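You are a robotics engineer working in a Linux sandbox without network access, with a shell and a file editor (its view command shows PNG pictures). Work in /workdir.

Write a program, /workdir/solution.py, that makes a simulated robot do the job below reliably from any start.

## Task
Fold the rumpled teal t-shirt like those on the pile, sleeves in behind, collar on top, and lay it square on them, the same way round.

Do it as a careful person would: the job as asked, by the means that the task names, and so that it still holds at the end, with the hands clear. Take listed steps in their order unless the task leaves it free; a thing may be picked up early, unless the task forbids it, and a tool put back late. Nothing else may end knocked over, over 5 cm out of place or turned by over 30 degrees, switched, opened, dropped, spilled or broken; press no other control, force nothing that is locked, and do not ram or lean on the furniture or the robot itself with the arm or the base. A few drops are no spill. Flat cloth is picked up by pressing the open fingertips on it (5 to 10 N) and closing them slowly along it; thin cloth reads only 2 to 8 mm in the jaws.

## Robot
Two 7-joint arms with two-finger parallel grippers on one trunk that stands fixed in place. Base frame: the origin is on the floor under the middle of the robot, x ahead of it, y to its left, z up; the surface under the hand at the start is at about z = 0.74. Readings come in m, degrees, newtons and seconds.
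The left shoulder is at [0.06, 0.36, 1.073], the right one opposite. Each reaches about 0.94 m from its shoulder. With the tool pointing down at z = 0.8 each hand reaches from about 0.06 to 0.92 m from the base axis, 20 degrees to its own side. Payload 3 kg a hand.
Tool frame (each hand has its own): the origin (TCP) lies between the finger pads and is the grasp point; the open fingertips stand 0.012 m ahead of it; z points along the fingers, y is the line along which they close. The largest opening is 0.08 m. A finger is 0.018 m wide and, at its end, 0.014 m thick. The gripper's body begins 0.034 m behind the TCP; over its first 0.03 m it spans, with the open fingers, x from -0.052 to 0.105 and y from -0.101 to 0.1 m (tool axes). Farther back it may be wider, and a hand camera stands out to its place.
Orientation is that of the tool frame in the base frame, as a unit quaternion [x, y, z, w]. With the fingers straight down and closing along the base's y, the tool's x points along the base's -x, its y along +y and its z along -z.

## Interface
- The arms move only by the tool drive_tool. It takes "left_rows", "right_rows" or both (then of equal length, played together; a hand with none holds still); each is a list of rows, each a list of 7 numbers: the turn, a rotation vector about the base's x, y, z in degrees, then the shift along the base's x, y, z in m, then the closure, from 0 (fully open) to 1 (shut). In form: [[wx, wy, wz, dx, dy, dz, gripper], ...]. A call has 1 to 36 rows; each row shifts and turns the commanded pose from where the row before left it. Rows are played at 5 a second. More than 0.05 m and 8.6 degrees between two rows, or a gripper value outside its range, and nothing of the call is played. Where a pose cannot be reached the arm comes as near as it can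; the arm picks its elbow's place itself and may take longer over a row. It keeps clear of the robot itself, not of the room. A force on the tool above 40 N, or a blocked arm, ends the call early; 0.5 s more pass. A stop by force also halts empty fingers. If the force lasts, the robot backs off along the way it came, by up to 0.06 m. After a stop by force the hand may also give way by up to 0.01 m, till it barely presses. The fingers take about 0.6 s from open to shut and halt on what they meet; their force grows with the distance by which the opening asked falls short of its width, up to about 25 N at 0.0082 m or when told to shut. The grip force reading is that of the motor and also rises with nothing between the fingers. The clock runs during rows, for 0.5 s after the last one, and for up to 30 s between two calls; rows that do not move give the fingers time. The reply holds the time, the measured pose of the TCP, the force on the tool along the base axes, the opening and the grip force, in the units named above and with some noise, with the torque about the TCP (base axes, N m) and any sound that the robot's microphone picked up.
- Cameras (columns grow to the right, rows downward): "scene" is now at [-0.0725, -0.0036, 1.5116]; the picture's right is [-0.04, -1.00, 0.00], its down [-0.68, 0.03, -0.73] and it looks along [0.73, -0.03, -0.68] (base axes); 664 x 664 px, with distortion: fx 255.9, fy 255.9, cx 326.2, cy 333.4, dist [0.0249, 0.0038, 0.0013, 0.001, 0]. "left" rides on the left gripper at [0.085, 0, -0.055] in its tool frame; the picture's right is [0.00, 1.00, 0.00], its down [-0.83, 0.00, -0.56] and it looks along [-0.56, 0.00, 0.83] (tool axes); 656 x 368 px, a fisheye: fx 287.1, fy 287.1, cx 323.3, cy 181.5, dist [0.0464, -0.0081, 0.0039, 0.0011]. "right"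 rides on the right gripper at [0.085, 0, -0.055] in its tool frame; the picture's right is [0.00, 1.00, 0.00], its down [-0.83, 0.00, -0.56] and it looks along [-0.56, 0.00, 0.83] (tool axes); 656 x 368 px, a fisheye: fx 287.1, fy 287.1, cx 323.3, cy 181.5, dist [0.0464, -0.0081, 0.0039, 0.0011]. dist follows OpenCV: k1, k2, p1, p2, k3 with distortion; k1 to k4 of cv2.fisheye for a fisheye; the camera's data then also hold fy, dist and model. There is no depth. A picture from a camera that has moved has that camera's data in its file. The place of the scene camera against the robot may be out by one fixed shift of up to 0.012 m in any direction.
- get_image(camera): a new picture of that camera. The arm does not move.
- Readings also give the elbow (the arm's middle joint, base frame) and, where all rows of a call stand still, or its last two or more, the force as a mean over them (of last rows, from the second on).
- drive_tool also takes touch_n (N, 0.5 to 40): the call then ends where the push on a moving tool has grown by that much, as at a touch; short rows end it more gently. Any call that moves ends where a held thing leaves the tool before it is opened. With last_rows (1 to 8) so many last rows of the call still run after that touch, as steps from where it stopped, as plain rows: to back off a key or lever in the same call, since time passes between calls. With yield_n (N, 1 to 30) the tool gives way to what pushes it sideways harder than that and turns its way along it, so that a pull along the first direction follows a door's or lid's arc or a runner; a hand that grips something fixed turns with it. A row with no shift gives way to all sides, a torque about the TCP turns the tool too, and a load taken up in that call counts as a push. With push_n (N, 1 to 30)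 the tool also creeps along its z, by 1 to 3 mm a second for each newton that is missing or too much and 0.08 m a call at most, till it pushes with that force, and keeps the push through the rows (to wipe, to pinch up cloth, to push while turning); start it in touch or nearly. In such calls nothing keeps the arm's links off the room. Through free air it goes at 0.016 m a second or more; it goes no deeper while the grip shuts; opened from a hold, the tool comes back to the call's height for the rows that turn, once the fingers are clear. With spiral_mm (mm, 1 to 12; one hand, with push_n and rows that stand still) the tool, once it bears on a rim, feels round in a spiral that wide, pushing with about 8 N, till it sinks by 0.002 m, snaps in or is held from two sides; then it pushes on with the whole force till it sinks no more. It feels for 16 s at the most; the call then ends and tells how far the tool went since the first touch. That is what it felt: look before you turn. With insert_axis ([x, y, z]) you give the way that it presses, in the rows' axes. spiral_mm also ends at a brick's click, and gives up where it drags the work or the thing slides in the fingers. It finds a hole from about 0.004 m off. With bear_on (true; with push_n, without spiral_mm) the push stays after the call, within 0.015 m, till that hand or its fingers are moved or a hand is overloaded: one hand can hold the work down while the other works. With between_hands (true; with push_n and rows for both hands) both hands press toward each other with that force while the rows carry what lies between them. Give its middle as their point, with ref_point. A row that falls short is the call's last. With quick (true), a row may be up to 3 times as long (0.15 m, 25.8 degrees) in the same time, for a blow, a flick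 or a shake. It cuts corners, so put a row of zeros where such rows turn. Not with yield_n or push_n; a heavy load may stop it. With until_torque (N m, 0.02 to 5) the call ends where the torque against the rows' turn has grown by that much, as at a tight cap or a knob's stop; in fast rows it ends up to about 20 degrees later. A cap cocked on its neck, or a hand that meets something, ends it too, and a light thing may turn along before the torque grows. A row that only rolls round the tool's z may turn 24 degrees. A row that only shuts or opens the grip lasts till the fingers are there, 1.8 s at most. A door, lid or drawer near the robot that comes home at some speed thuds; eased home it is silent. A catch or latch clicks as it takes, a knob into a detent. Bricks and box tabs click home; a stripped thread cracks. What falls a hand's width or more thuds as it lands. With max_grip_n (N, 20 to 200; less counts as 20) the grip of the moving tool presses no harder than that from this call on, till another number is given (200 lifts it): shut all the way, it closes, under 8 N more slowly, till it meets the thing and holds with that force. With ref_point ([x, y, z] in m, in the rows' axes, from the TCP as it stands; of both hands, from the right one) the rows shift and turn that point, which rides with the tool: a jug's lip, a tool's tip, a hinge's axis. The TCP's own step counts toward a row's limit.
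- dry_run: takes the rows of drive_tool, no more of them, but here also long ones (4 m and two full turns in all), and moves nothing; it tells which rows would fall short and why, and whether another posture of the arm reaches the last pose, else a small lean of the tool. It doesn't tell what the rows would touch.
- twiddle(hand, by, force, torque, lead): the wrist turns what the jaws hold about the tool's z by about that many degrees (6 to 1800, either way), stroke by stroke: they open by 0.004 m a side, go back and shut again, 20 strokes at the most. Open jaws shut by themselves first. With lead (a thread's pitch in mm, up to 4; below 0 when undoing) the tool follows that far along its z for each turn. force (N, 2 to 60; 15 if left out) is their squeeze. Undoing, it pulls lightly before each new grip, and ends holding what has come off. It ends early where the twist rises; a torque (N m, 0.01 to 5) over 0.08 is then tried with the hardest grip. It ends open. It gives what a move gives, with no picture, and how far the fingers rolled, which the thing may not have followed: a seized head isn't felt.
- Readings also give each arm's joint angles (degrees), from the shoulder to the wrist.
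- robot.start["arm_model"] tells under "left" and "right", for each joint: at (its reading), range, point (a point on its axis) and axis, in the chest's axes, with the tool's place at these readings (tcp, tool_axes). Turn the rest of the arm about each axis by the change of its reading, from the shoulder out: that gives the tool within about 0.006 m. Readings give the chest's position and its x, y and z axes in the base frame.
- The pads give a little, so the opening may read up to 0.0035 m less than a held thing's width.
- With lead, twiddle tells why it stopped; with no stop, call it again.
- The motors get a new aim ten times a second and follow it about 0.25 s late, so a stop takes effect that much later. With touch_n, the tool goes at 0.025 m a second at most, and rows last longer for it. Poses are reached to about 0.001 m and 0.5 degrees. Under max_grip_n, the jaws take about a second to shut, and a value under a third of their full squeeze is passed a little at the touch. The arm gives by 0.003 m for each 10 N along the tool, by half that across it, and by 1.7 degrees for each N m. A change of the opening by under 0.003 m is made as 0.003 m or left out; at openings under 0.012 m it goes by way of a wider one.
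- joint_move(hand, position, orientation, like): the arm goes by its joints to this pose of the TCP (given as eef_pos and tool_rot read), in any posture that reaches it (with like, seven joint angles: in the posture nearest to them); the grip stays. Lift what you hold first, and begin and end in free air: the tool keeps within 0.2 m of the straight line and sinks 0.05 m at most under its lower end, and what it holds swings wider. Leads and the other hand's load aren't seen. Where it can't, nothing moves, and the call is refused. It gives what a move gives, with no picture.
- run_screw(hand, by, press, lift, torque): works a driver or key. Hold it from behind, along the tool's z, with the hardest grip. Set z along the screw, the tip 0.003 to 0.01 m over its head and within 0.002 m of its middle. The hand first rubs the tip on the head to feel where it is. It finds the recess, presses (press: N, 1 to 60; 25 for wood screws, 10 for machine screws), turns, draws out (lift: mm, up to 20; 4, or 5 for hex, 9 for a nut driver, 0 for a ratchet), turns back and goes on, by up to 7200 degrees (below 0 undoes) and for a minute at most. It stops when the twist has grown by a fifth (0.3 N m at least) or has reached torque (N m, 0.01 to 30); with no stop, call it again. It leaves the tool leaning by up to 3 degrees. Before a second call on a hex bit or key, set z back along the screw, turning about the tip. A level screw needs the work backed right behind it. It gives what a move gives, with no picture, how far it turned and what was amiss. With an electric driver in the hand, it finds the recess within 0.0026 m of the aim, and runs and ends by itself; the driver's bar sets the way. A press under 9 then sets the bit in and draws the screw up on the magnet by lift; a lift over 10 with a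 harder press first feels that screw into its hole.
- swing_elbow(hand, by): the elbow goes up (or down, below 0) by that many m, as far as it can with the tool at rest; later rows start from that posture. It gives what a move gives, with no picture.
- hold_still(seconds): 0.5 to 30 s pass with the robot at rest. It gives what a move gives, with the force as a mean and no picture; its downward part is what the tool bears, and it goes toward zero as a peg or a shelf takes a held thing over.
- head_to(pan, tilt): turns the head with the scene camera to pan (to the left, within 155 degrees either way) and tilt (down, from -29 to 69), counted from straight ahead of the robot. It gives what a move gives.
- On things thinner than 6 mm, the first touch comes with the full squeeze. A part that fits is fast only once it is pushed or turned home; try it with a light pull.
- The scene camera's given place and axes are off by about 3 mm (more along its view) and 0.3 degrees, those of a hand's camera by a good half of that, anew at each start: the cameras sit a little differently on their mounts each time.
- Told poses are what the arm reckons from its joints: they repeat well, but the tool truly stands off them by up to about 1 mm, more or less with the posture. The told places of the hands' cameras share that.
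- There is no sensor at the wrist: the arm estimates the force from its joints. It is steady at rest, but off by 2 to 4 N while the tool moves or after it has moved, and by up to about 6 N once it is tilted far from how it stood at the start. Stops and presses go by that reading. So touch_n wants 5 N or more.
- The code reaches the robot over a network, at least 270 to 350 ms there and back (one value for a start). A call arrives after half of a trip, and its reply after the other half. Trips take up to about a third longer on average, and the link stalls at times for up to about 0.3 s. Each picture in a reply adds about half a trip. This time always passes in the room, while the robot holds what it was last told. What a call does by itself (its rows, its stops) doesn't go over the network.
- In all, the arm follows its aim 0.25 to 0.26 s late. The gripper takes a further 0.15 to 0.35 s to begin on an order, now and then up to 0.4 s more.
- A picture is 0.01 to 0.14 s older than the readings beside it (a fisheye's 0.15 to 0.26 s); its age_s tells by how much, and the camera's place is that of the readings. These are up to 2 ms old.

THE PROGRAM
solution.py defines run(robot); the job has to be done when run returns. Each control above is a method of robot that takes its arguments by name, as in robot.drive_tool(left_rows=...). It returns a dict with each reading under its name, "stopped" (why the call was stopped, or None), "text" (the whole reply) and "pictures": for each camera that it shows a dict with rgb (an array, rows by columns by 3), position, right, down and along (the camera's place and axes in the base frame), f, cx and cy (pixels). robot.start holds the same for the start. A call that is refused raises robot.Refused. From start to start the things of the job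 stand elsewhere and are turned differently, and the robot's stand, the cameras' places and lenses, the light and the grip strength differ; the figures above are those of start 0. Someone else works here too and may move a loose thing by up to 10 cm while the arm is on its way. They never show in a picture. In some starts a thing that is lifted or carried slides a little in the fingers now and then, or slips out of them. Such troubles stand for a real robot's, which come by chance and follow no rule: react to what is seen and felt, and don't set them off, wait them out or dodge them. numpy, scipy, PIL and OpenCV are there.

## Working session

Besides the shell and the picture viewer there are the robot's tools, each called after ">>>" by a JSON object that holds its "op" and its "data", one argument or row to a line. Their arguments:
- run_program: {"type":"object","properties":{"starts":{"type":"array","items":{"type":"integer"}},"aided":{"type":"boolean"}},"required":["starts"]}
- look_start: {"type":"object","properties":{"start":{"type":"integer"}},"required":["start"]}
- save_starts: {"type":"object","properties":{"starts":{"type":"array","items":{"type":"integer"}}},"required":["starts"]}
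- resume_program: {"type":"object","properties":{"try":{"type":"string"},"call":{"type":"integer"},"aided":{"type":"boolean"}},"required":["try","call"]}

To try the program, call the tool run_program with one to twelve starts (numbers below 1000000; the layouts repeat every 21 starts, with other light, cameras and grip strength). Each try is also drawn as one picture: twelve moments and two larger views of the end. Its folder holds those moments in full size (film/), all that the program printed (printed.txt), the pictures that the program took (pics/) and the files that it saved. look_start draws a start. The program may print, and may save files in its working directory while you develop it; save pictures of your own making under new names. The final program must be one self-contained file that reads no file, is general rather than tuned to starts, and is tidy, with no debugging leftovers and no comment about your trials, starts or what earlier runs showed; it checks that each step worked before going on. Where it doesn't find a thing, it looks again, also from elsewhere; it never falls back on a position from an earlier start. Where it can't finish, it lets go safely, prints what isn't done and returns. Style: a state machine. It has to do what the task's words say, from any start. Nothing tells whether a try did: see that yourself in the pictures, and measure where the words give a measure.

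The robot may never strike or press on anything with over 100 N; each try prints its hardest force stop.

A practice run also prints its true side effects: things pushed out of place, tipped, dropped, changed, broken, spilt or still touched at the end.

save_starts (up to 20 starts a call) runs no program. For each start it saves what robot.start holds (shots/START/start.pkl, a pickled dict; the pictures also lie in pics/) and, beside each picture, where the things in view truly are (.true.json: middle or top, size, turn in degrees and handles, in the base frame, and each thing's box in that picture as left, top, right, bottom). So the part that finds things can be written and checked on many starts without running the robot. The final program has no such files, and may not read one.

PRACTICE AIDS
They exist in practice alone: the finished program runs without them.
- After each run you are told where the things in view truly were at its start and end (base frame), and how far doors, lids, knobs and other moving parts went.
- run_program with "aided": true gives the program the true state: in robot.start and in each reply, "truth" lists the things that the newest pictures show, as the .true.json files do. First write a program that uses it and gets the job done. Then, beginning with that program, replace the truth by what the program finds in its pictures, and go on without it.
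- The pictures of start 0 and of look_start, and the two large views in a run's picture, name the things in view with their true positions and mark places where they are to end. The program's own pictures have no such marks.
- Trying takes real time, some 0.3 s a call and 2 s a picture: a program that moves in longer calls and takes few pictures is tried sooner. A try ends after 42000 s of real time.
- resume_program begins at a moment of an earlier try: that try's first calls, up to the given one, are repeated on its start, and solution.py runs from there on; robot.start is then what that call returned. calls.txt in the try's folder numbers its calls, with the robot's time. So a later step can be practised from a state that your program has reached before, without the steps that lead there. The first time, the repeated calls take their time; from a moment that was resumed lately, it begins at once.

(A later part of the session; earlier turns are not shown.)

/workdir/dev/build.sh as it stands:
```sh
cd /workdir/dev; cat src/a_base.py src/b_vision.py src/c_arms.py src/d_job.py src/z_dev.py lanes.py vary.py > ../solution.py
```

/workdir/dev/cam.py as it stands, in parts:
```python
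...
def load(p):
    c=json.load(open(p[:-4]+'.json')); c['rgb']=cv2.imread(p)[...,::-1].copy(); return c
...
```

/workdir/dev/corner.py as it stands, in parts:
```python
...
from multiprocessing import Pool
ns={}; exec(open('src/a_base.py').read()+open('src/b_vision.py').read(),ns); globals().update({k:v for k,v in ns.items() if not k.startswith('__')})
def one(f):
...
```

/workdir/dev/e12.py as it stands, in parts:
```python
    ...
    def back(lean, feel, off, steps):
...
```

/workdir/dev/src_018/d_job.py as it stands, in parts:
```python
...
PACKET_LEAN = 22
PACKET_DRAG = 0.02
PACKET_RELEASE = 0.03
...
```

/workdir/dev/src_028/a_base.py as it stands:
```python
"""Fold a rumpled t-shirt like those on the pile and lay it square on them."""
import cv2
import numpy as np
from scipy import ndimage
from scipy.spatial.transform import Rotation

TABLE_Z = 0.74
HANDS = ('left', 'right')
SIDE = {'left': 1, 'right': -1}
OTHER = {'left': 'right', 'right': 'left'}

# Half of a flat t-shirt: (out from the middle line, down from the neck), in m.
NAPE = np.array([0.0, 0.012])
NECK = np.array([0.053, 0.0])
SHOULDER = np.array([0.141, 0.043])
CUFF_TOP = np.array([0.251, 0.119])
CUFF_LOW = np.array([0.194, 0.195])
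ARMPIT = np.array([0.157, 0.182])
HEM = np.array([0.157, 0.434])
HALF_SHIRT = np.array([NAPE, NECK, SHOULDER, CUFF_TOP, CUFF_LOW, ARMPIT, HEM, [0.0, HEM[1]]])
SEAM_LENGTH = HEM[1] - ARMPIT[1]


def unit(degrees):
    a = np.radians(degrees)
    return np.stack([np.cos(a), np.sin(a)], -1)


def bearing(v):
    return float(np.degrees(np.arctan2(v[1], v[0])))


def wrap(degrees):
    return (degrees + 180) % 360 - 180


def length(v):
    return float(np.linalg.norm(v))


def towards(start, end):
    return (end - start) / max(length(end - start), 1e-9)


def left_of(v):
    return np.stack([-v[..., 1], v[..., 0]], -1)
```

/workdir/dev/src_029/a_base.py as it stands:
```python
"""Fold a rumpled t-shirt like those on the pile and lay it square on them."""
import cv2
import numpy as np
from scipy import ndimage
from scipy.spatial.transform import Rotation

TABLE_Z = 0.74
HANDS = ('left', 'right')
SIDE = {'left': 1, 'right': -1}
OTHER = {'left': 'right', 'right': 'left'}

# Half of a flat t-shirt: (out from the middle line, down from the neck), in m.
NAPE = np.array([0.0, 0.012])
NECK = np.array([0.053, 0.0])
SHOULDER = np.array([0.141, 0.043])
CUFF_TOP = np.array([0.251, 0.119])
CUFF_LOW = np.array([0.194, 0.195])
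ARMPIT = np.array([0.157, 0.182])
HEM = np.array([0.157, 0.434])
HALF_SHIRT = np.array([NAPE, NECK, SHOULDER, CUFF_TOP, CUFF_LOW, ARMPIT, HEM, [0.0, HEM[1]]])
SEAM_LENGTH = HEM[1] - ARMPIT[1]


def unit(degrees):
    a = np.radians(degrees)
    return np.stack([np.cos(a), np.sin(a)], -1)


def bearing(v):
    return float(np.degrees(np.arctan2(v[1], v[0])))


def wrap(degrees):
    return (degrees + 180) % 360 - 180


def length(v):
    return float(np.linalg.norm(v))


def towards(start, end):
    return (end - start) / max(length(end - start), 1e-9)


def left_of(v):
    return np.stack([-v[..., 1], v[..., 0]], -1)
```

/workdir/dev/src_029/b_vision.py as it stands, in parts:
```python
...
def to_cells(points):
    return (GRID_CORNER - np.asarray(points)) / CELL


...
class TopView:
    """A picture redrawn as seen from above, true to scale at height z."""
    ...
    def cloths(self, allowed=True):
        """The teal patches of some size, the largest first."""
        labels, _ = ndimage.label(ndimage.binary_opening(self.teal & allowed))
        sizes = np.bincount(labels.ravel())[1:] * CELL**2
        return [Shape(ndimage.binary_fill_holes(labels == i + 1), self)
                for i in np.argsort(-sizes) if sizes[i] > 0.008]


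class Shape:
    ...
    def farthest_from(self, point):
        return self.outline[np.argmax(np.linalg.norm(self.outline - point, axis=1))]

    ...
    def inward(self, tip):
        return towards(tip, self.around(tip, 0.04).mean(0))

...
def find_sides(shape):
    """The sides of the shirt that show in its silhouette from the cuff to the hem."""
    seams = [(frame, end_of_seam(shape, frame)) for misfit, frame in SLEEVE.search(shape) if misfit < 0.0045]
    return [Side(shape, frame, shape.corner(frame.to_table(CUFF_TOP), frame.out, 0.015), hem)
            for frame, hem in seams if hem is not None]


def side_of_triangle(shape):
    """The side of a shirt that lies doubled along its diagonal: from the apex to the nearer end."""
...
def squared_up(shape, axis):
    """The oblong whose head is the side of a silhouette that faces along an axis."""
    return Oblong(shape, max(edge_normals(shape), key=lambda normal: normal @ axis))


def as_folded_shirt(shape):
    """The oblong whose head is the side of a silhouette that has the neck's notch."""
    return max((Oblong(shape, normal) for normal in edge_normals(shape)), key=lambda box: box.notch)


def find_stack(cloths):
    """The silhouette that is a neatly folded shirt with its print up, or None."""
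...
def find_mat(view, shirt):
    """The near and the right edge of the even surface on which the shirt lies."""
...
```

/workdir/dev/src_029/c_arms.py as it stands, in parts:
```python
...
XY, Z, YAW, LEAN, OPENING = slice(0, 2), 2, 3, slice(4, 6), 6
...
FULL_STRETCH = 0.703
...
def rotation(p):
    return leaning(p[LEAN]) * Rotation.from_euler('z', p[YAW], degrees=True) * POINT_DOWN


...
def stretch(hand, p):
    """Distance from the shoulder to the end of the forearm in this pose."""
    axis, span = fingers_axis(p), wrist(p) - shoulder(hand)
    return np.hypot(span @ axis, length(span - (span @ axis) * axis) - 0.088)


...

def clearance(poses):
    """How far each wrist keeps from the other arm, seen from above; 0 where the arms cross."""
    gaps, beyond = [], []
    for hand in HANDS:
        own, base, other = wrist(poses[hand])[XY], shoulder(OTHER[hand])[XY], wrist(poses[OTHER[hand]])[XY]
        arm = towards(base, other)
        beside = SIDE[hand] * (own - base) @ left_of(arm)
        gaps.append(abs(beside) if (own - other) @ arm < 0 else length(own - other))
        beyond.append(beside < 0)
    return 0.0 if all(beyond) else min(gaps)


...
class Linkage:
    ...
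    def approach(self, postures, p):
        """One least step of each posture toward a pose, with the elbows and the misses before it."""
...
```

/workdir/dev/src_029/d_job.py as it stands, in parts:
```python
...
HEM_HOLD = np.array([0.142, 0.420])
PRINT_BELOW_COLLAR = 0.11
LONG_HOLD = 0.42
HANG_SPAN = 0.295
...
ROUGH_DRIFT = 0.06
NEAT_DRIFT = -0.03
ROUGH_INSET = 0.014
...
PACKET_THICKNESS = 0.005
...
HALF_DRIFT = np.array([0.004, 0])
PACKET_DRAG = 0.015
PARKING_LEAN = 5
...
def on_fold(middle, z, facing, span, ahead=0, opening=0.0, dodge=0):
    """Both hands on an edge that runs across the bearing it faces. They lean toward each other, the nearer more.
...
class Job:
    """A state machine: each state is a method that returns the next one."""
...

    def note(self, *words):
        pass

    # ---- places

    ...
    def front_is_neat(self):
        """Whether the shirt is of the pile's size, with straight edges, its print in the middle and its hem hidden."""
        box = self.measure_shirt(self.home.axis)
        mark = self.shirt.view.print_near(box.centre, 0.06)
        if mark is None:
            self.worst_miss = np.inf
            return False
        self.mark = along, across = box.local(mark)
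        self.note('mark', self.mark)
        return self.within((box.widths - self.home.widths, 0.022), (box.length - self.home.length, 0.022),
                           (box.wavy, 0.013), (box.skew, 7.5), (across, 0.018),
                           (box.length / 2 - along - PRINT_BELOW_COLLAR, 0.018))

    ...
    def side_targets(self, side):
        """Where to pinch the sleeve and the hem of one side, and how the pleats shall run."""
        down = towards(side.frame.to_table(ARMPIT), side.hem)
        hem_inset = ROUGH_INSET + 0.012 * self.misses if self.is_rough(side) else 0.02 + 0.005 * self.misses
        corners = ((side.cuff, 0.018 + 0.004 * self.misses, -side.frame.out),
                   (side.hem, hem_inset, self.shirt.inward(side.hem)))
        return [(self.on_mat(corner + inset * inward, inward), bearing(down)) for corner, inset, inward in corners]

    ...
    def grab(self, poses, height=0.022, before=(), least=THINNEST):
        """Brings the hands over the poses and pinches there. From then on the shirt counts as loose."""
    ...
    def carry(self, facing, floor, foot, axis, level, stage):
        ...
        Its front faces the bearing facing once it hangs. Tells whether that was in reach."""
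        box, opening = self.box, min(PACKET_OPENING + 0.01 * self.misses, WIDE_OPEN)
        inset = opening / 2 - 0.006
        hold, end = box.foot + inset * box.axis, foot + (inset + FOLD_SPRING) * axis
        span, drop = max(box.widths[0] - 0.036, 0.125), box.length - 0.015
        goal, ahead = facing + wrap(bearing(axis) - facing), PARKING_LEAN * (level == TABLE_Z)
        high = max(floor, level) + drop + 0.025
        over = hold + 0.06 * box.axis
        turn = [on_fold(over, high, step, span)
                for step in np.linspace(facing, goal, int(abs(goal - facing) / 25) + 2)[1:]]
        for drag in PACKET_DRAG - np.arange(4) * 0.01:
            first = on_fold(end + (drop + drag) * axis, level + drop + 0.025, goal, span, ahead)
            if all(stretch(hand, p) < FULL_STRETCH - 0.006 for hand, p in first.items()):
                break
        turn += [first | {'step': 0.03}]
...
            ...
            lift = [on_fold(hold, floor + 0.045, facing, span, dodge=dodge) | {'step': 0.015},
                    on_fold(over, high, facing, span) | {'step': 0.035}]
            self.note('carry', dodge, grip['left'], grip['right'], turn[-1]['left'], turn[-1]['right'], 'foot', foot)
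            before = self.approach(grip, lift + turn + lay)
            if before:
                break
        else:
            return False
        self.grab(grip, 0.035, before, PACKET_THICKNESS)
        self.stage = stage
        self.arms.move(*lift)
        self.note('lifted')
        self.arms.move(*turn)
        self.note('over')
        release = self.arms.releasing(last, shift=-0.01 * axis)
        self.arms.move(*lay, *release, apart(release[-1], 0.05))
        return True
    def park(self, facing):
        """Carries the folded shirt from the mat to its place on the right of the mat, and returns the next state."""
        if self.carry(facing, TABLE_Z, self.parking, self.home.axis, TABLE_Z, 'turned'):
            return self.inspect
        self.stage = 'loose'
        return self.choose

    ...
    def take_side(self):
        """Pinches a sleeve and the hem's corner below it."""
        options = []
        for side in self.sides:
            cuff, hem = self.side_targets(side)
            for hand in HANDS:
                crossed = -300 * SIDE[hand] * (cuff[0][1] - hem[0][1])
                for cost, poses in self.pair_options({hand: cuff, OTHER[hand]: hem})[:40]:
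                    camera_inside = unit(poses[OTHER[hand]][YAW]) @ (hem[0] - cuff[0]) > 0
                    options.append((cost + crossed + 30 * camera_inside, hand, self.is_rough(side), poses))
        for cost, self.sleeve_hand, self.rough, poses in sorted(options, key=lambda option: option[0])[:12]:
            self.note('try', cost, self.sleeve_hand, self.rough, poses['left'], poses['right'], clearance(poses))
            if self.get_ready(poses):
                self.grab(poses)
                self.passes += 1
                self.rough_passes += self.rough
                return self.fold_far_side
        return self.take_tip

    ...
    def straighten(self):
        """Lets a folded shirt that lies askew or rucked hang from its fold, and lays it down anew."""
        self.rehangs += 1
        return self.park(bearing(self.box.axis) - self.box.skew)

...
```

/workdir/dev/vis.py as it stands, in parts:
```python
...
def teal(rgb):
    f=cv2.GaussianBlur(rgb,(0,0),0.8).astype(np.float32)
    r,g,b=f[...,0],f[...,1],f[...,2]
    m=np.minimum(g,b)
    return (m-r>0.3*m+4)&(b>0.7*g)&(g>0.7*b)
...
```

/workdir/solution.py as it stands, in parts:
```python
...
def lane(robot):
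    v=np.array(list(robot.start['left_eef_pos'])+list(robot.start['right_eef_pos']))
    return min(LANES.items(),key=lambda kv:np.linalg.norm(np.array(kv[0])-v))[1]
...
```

```bash
cd /workdir/dev; python3 - <<'E'
def sub(path, pairs):
    s=open(path).read()
    for a,b in pairs:
        assert s.count(a)==1,(s.count(a),a)
        s=s.replace(a,b)
    open(path,'w').write(s)
s=open('src/d_job.py').read()
old=s[s.index("        turn = [on_fold(over, high, step, span)"):s.index("        self.grab(grip, 0.035, before, PACKET_THICKNESS)")]
new='''        swing = [on_fold(over, high, step, span)
                 for step in np.linspace(facing, goal, int(abs(goal - facing) / 25) + 2)[1:]]
        firsts = [on_fold(end + (drop + drag) * axis, level + drop + 0.025, goal, span, ahead)
                  for drag in PACKET_DRAG - 0.005 * np.arange(12)]
        firsts = [first for first in firsts if all(at_ease(hand, first[hand]) for hand in HANDS)]
        last = on_fold(end, level + 0.03, goal, span, ahead)
        lay = [{'rows': 2}, on_fold(end + 0.03 * axis, level + 0.04, goal, span, ahead) | {'step': 0.03},
               last | {'step': 0.015}]
        for first, dodge in product(firsts[:5:2], (0, 6, 11)):
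            grip = on_fold(hold, floor + 0.015, facing, span, opening=opening, dodge=dodge)
            lift = [on_fold(hold, floor + 0.045, facing, span, dodge=dodge) | {'step': 0.015},
                    on_fold(over, high, facing, span) | {'step': 0.035}]
            turn = [*swing, first | {'step': 0.03}]
            self.note('carry', dodge, grip['left'], grip['right'], turn[-1]['left'], turn[-1]['right'], 'foot', foot)
            before = self.approach(grip, lift + turn + lay)
            if before:
                break
        else:
            return False
'''
sub('src/d_job.py',[(old,new),
('NEAT_DRIFT = -0.03','NEAT_DRIFT = -0.06'),('PACKET_DRAG = 0.015','PACKET_DRAG = 0.02'),
('PRINT_BELOW_COLLAR = 0.11\n','PRINT_BELOW_COLLAR = 0.118\n'),('(box.skew, 7.5)','(box.skew, 10)'),
('self.park(bearing(self.box.axis) - self.box.skew)','self.park(bearing(self.box.axis))')])
sub('src/c_arms.py',[('''def clearance(poses):''','''def at_ease(hand, p):
    return stretch(hand, p) < FULL_STRETCH - 0.006 and length(p[LEAN]) < 64


def clearance(poses):''')])
sub('src/a_base.py',[('import cv2\n','from itertools import product\n\nimport cv2\n')])
E
cat > vary.py <<'E'
def vary(robot):
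    globals().update(TEST={'straighten': 1} if lane(robot) % 3 == 0 else {})
E
sh build.sh; python3 fake2.py /workdir/solution.py 0 1 2 3 6 7 10 11 16 20 2>&1 | grep -v "^      " | cut -c1-130; grep -h "^carry" /tmp/fk/log{6,20,7,1}.txt | cut -c1-20,95-230
```

```text
   0 fold_in_half CLOSE  0.089 [ 0.6  -0.12  0.84  0.   30.   -0.    0.  ] [  0.73  -0.12   0.84 180.   -10.    -0.     0.  ]
   0 return_pile PILE left [   0.649    0.098    0.757 -100.023    4.525   25.603    0.   ]
The shirt lies folded on the pile.
0 time 299 cpu 12.1 finish [('survey', 'l', -9), ('fold_near_side', 'l', 1), ('fold_in_half', 'l', -18), ('fetch_pile', 'l', -11),
   1 fold_in_half CLOSE  0.093 [ 0.56 -0.12  0.84  0.   30.   -0.    0.  ] [  0.7   -0.12   0.84 180.   -10.    -0.     0.  ]
   1 return_pile PILE left [  0.639   0.149   0.757 -97.442   3.368  25.781   0.   ]
The shirt lies folded on the pile.
1 time 344 cpu 13.1 finish [('fold_far_side', 'l', 0), ('turn_over', 'r', -21), ('fetch_pile', 'l', -52), ('fetch_pile', 'l', 4)] 
   2 fold_in_half CLOSE  0.068 [   0.7     0.19    0.84 -180.    -10.     -0.      0.  ] [ 0.56  0.19  0.84  0.   30.    0.    0. 
   2 return_pile PILE left [  0.633   0.092   0.757 -99.39    4.242  25.652   0.   ]
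The shirt lies folded on the pile.
2 time 273 cpu 9.2 finish [('survey', 'l', -28), ('take_tip', 'l', 1), ('take_side', 'l', -8), ('fold_in_half', 'r', -49), ('inspe
   3 fold_in_half CLOSE  0.101 [   0.7     0.24    0.84 -180.     -7.5    -0.      0.  ] [ 0.56  0.18  0.84 -0.   22.5  -0.    0. 
   3 return_pile PILE left [  0.638   0.149   0.757 -97.54    3.412  25.775   0.   ]
The shirt lies folded on the pile.
3 time 330 cpu 13.0 finish [('fold_in_half', 'r', -49), ('inspect', 'l', 0), ('straighten', 'l', 0), ('fetch_pile', 'l', -52), ('f
   6 fold_in_half CLOSE  0.101 [   0.73    0.24    0.84 -180.     -7.5    -0.      0.  ] [ 0.6   0.18  0.84 -0.   22.5   0.    0. 
The shirt lies folded on the pile.
6 time 305 cpu 11.2 finish [('fold_in_half', 'r', -45), ('fetch_pile', 'l', -49), ('fetch_pile', 'l', 4)] 
   7 fold_in_half CLOSE  0.065 [   0.73    0.19    0.84 -180.    -10.      0.      0.  ] [ 0.6   0.19  0.84 -0.   30.   -0.    0. 
   7 return_pile PILE left [   0.663    0.095    0.757 -100.983    4.953   25.524    0.   ]
The shirt lies folded on the pile.
7 time 295 cpu 11.6 finish [('survey', 'l', -46), ('take_tip', 'l', 1), ('trail', 'l', 0), ('fold_in_half', 'l', -25), ('fold_in_h
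   10 fold_in_half CLOSE  0.065 [   0.73    0.19    0.84 -180.    -10.     -0.      0.  ] [ 0.6   0.19  0.84  0.   30.    0.    0.
The shirt lies folded on the pile.
10 time 272 cpu 8.5 finish [('survey', 'l', -46), ('take_tip', 'l', 1), ('spread', 'l', 0), ('fold_in_half', 'r', -45), ('fetch_pi
Not done: the shirt and its pile were not found.
11 time 21 cpu 1.4 finish [('survey', 'l', -46)] 
Traceback (most recent call last):
  File "/workdir/dev/fake2.py", line 116, in <module>
    ns={}; exec(compile(open(SRC).read(),'solution.py','exec'),ns); f=Fake(k,ns); f.state=f.prev=None
  File "/workdir/dev/fake2.py", line 15, in __init__
    s.first=load(glob.glob(f'/workdir/runs/005_start{k}/p01*.png')[0]); s.npic=0; s.rel={}; s.job=None; s.said=set(); s.gap={}; s.
IndexError: list index out of range
carry 0 [0.597,0.0736,-0.03,0.98,-89.543,35.844,-34.685,0.0] [0.878,-0.162,0.98,90.457,16.503,22.788,0.0] foot [0.588,-0.098]
carry 0 [0.616,-0.0231,0.072] [0.882,-0.025,0.986,-89.543,39.58,-36.142,0.0] [0.883,-0.167,0.986,90.457,16.524,22.702,0.0] foot [0.588,-0.098]
carry 0 [0.616,-0.0231,0.072] [0.829,0.274,1.026,-89.543,2.148,-20.301,0.0] [0.83,0.132,1.026,90.457,38.598,44.697,0.0] foot [0.565,0.201]
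carry 0 [0.601,0.065,-0.081,0.98,-89.41,43.739,-41.294,0.0] [0.862,-0.213,0.98,90.59,8.729,20.668,0.0] foot [0.592,-0.15]
carry 0 [0.62,-0.07931,0.072] [0.861,0.223,1.027,-89.41,10.063,-21.791,0.0] [0.862,0.081,1.027,90.59,41.867,43.004,0.0] foot [0.582,0.149]
carry 0 [0.695,-0.060.831,-0.025,0.98,-89.852,17.575,-26.272,0.0] [0.831,-0.157,0.98,90.148,4.948,19.987,0.0] foot [0.542,-0.092]
carry 0 [0.571,-0.020.826,0.279,1.026,-89.852,0.052,-20.026,0.0] [0.826,0.137,1.026,90.148,36.853,43.933,0.0] foot [0.548,0.208]
carry 0 [0.593,0.2784,0.072] [0.835,-0.02,0.984,-89.852,17.62,-26.181,0.0] [0.835,-0.162,0.984,90.148,4.948,19.987,0.0] foot [0.542,-0.092]
carry 0 [0.571,-0.020.826,0.279,1.026,-89.852,0.052,-20.026,0.0] [0.826,0.137,1.026,90.148,36.853,43.933,0.0] foot [0.548,0.208]grep: /tmp/fk/log20.txt: No such file or directory
```

```bash
cd /workdir/dev; cat > final.sh <<'E'
cd /workdir/dev; python3 - <<'P'
import re
s=''.join(open('src/'+f).read() for f in ('a_base.py','b_vision.py','c_arms.py','d_job.py'))
s=s.replace("    def note(self, *words):\n        pass\n\n","")
s=''.join(l for l in s.splitlines(True) if not l.lstrip().startswith('self.note('))
assert 'note' not in s
open('/workdir/dev/final.py','w').write(s.rstrip('\n')+'\n')
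P
E
sh final.sh; python3 -m pyflakes final.py 2>&1 | head; awk 'length>120{print FILENAME": "FNR": "length}' final.py; wc final.py
cat > fuzz.py <<'E'
import sys,glob,pickle,traceback,collections,warnings,numpy as np,cv2
from cam import load
from multiprocessing import Pool
ns={}; exec(compile(open('final.py').read(),'final.py','exec'),ns); globals().update({k:v for k,v in ns.items() if not k.startswith('__')})
class R:
    start=pickle.load(open('/workdir/shots/0/start.pkl','rb'))
base=load(glob.glob('/workdir/runs/030_start33/p00*_survey_left.png')[-1]); bv=TopView(base,0.765); home=as_folded_shirt(find_stack(bv.cloths()))
def probe(shape):
    J=Job(R); J.home=J.pile=home; J.near,J.right=0.52,-0.27; J.pile_top=0.783; J.shirt=shape; J.collar_way=-1; errs=[]
    def t(name,f):
        try:
            with warnings.catch_warnings():
                warnings.simplefilter('ignore'); f()
        except Exception as e: errs.append((name,traceback.format_exc().strip().split('\n')[-1][:70],[l.strip() for l in traceback.format_exc().split('\n') if 'final.py' in l][-1]))
    J.sides=[]
    t('sides',lambda:setattr(J,'sides',find_sides(shape))); t('tri',lambda:J.sides.extend(side_of_triangle(shape)))
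    t('targets',lambda:[J.side_targets(s) for s in J.sides]); t('one',J.one_side_is_folded); t('strip',J.strip_is_neat)
    J.box=home; t('packet',J.packet_is_neat); t('front',J.front_is_neat); t('stack',lambda:as_folded_shirt(shape)); t('sq',lambda:squared_up(shape,home.axis))
    t('tip',lambda:shape.inward(shape.farthest_from(shape.centre))); t('mat',lambda:find_mat(shape.view,shape))
    return errs
def real(f):
    v=TopView(load(f),0.745); return [e for s in v.cloths()[:2] for e in probe(s)]
def blob(seed):
    r=np.random.default_rng(seed); m=np.zeros(bv.teal.shape,np.uint8); c=r.uniform([0.45,-0.4],[1.1,0.7])
    for _ in range(r.integers(1,4)):
        P=c+r.normal(size=(r.integers(3,7),2))*r.uniform(0.02,0.2,2); cv2.fillPoly(m,[np.round(to_cells(P)[:,::-1]).astype(np.int32)],1)
    import copy; v=copy.copy(bv); v.teal=m>0
    return [e for s in v.cloths()[:1] for e in probe(s)]
fs=[f for f in sorted(glob.glob('/workdir/runs/0[23]*_start*/p[0-9]*.png'))][::3]
with Pool(8) as p:
    print(len(fs),collections.Counter(e for x in p.map(real,fs,8) for e in x))
    print(collections.Counter(e for x in p.map(blob,range(600),8) for e in x))
E
time python3 fuzz.py
```

```text
python3.13: No module named pyflakes
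final.py: 578: 121
 1419  8284 69965 final.py
480 Counter()
Counter()
real	2m41.779s
user	5m8.618s
sys	0m7.503s
```

```bash
cd /workdir/dev; sed -n 576,580p final.py; python3 - <<'E'
import ast,re,collections
src=open('final.py').read(); T=ast.parse(src)
loads=collections.Counter(n.id for n in ast.walk(T) if isinstance(n,ast.Name) and isinstance(n.ctx,ast.Load))
attrs=collections.Counter(n.attr for n in ast.walk(T) if isinstance(n,ast.Attribute) and isinstance(n.ctx,ast.Load))
for n in T.body:
    names=[n.name] if isinstance(n,(ast.FunctionDef,ast.ClassDef)) else [x.id for t in getattr(n,'targets',[]) for x in ast.walk(t) if isinstance(x,ast.Name)]
    for x in names:
        if not loads[x]: print('unused top',x)
for c in T.body:
    if isinstance(c,ast.ClassDef):
        for f in c.body:
            if isinstance(f,ast.FunctionDef) and not attrs[f.name] and f.name!='__init__': print('unused method',f.name)
for n in ast.walk(T):
    if isinstance(n,ast.Attribute) and isinstance(n.ctx,ast.Store) and not attrs[n.attr]: print('unused attr',n.attr)
    if isinstance(n,ast.FunctionDef):
        L={x.id for x in ast.walk(n) if isinstance(x,ast.Name) and isinstance(x.ctx,ast.Load)}
        S={x.id for x in ast.walk(n) if isinstance(x,ast.Name) and isinstance(x.ctx,ast.Store)}|{a.arg for a in n.args.args}
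        if S-L-{'_','self'}: print(n.name,S-L-{'_','self'})
E
grep -n "#" final.py | cut -c1-140
```

```text
        aim = self.aim[hand]
        try:
            self.reading = self.robot.joint_move(hand=hand, position=aim[:3].tolist(), like=np.degrees(posture).tolist(),
                                                 orientation=rotation(aim).as_quat().tolist())
        except self.robot.Refused:
unused top run
14:# Half of a flat t-shirt: (out from the middle line, down from the neck), in m.
51:# ---------------------------------------------------------------- seeing
367:# ---------------------------------------------------------------- moving
368:#
369:# A pose is [x, y, z, yaw, lean x, lean y, opening]: the tool points down, is turned by yaw
370:# (0: camera toward the robot) and leans so that the fingers point along the lean (degrees).
628:# ---------------------------------------------------------------- the job
645:# How far a crease forms short of the middle of the way that the held edge travels.
651:# A folded shirt grows a little as it hangs, and its hem has to stay hidden behind the front.
664:# For a push on each edge of the pile: its bearing and the hand's yaw against the pile's axis, the lean along the
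665:# push, the height at which the fingertips meet the lowest shirt squarely, and how hard the pile has to be steered.
748:    # ---- places
807:    # ---- looking
893:    # ---- handling
1031:    # ---- states
```

```bash
cd /workdir/dev; python3 - <<'E'
def sub(path, pairs):
    s=open(path).read()
    for a,b in pairs:
        assert s.count(a)==1,(s.count(a),a)
        s=s.replace(a,b)
    open(path,'w').write(s)
sub('src/c_arms.py',[('''position=aim[:3].tolist(), like=np.degrees(posture).tolist(),
                                                 orientation=rotation(aim).as_quat().tolist())''','''position=aim[:3].tolist(),
                                                 orientation=rotation(aim).as_quat().tolist(),
                                                 like=np.degrees(posture).tolist())''')])
sub('src/d_job.py',[("for cost, self.sleeve_hand, self.rough, poses in","for _, self.sleeve_hand, self.rough, poses in"),("self.note('try', cost, self.sleeve_hand","self.note('try', _, self.sleeve_hand")])
sub('src/a_base.py',[('"""Fold a rumpled t-shirt like those on the pile and lay it square on them."""','''"""Fold a rumpled t-shirt like those on the pile and lay it square on them.

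The shirt is opened out by its tips and drawn flat, back up. Its sides are turned in and its hem is carried to the
collar; then it is turned front up. The pile is slid to where both hands reach it, takes the shirt and is slid back.
"""''')])
E
sh build.sh; python3 fake2.py /workdir/solution.py 3 7 2>&1 | grep -E "shirt|Not done|CRASH|Error"; sh final.sh; cp final.py /workdir/solution.py; cp -r src src_031; python3 -c "import ast;ast.parse(open('/workdir/solution.py').read())"; grep -c -E "open\(|json|pickle|truth|note" /workdir/solution.py; md5sum /workdir/solution.py; tail -5 /workdir/solution.py
```

```text
The shirt lies folded on the pile.
The shirt lies folded on the pile.
0
d666bbd2865646e50ce7b693392768a5  /workdir/solution.py
        return None


def run(robot):
    Job(robot).run()
```

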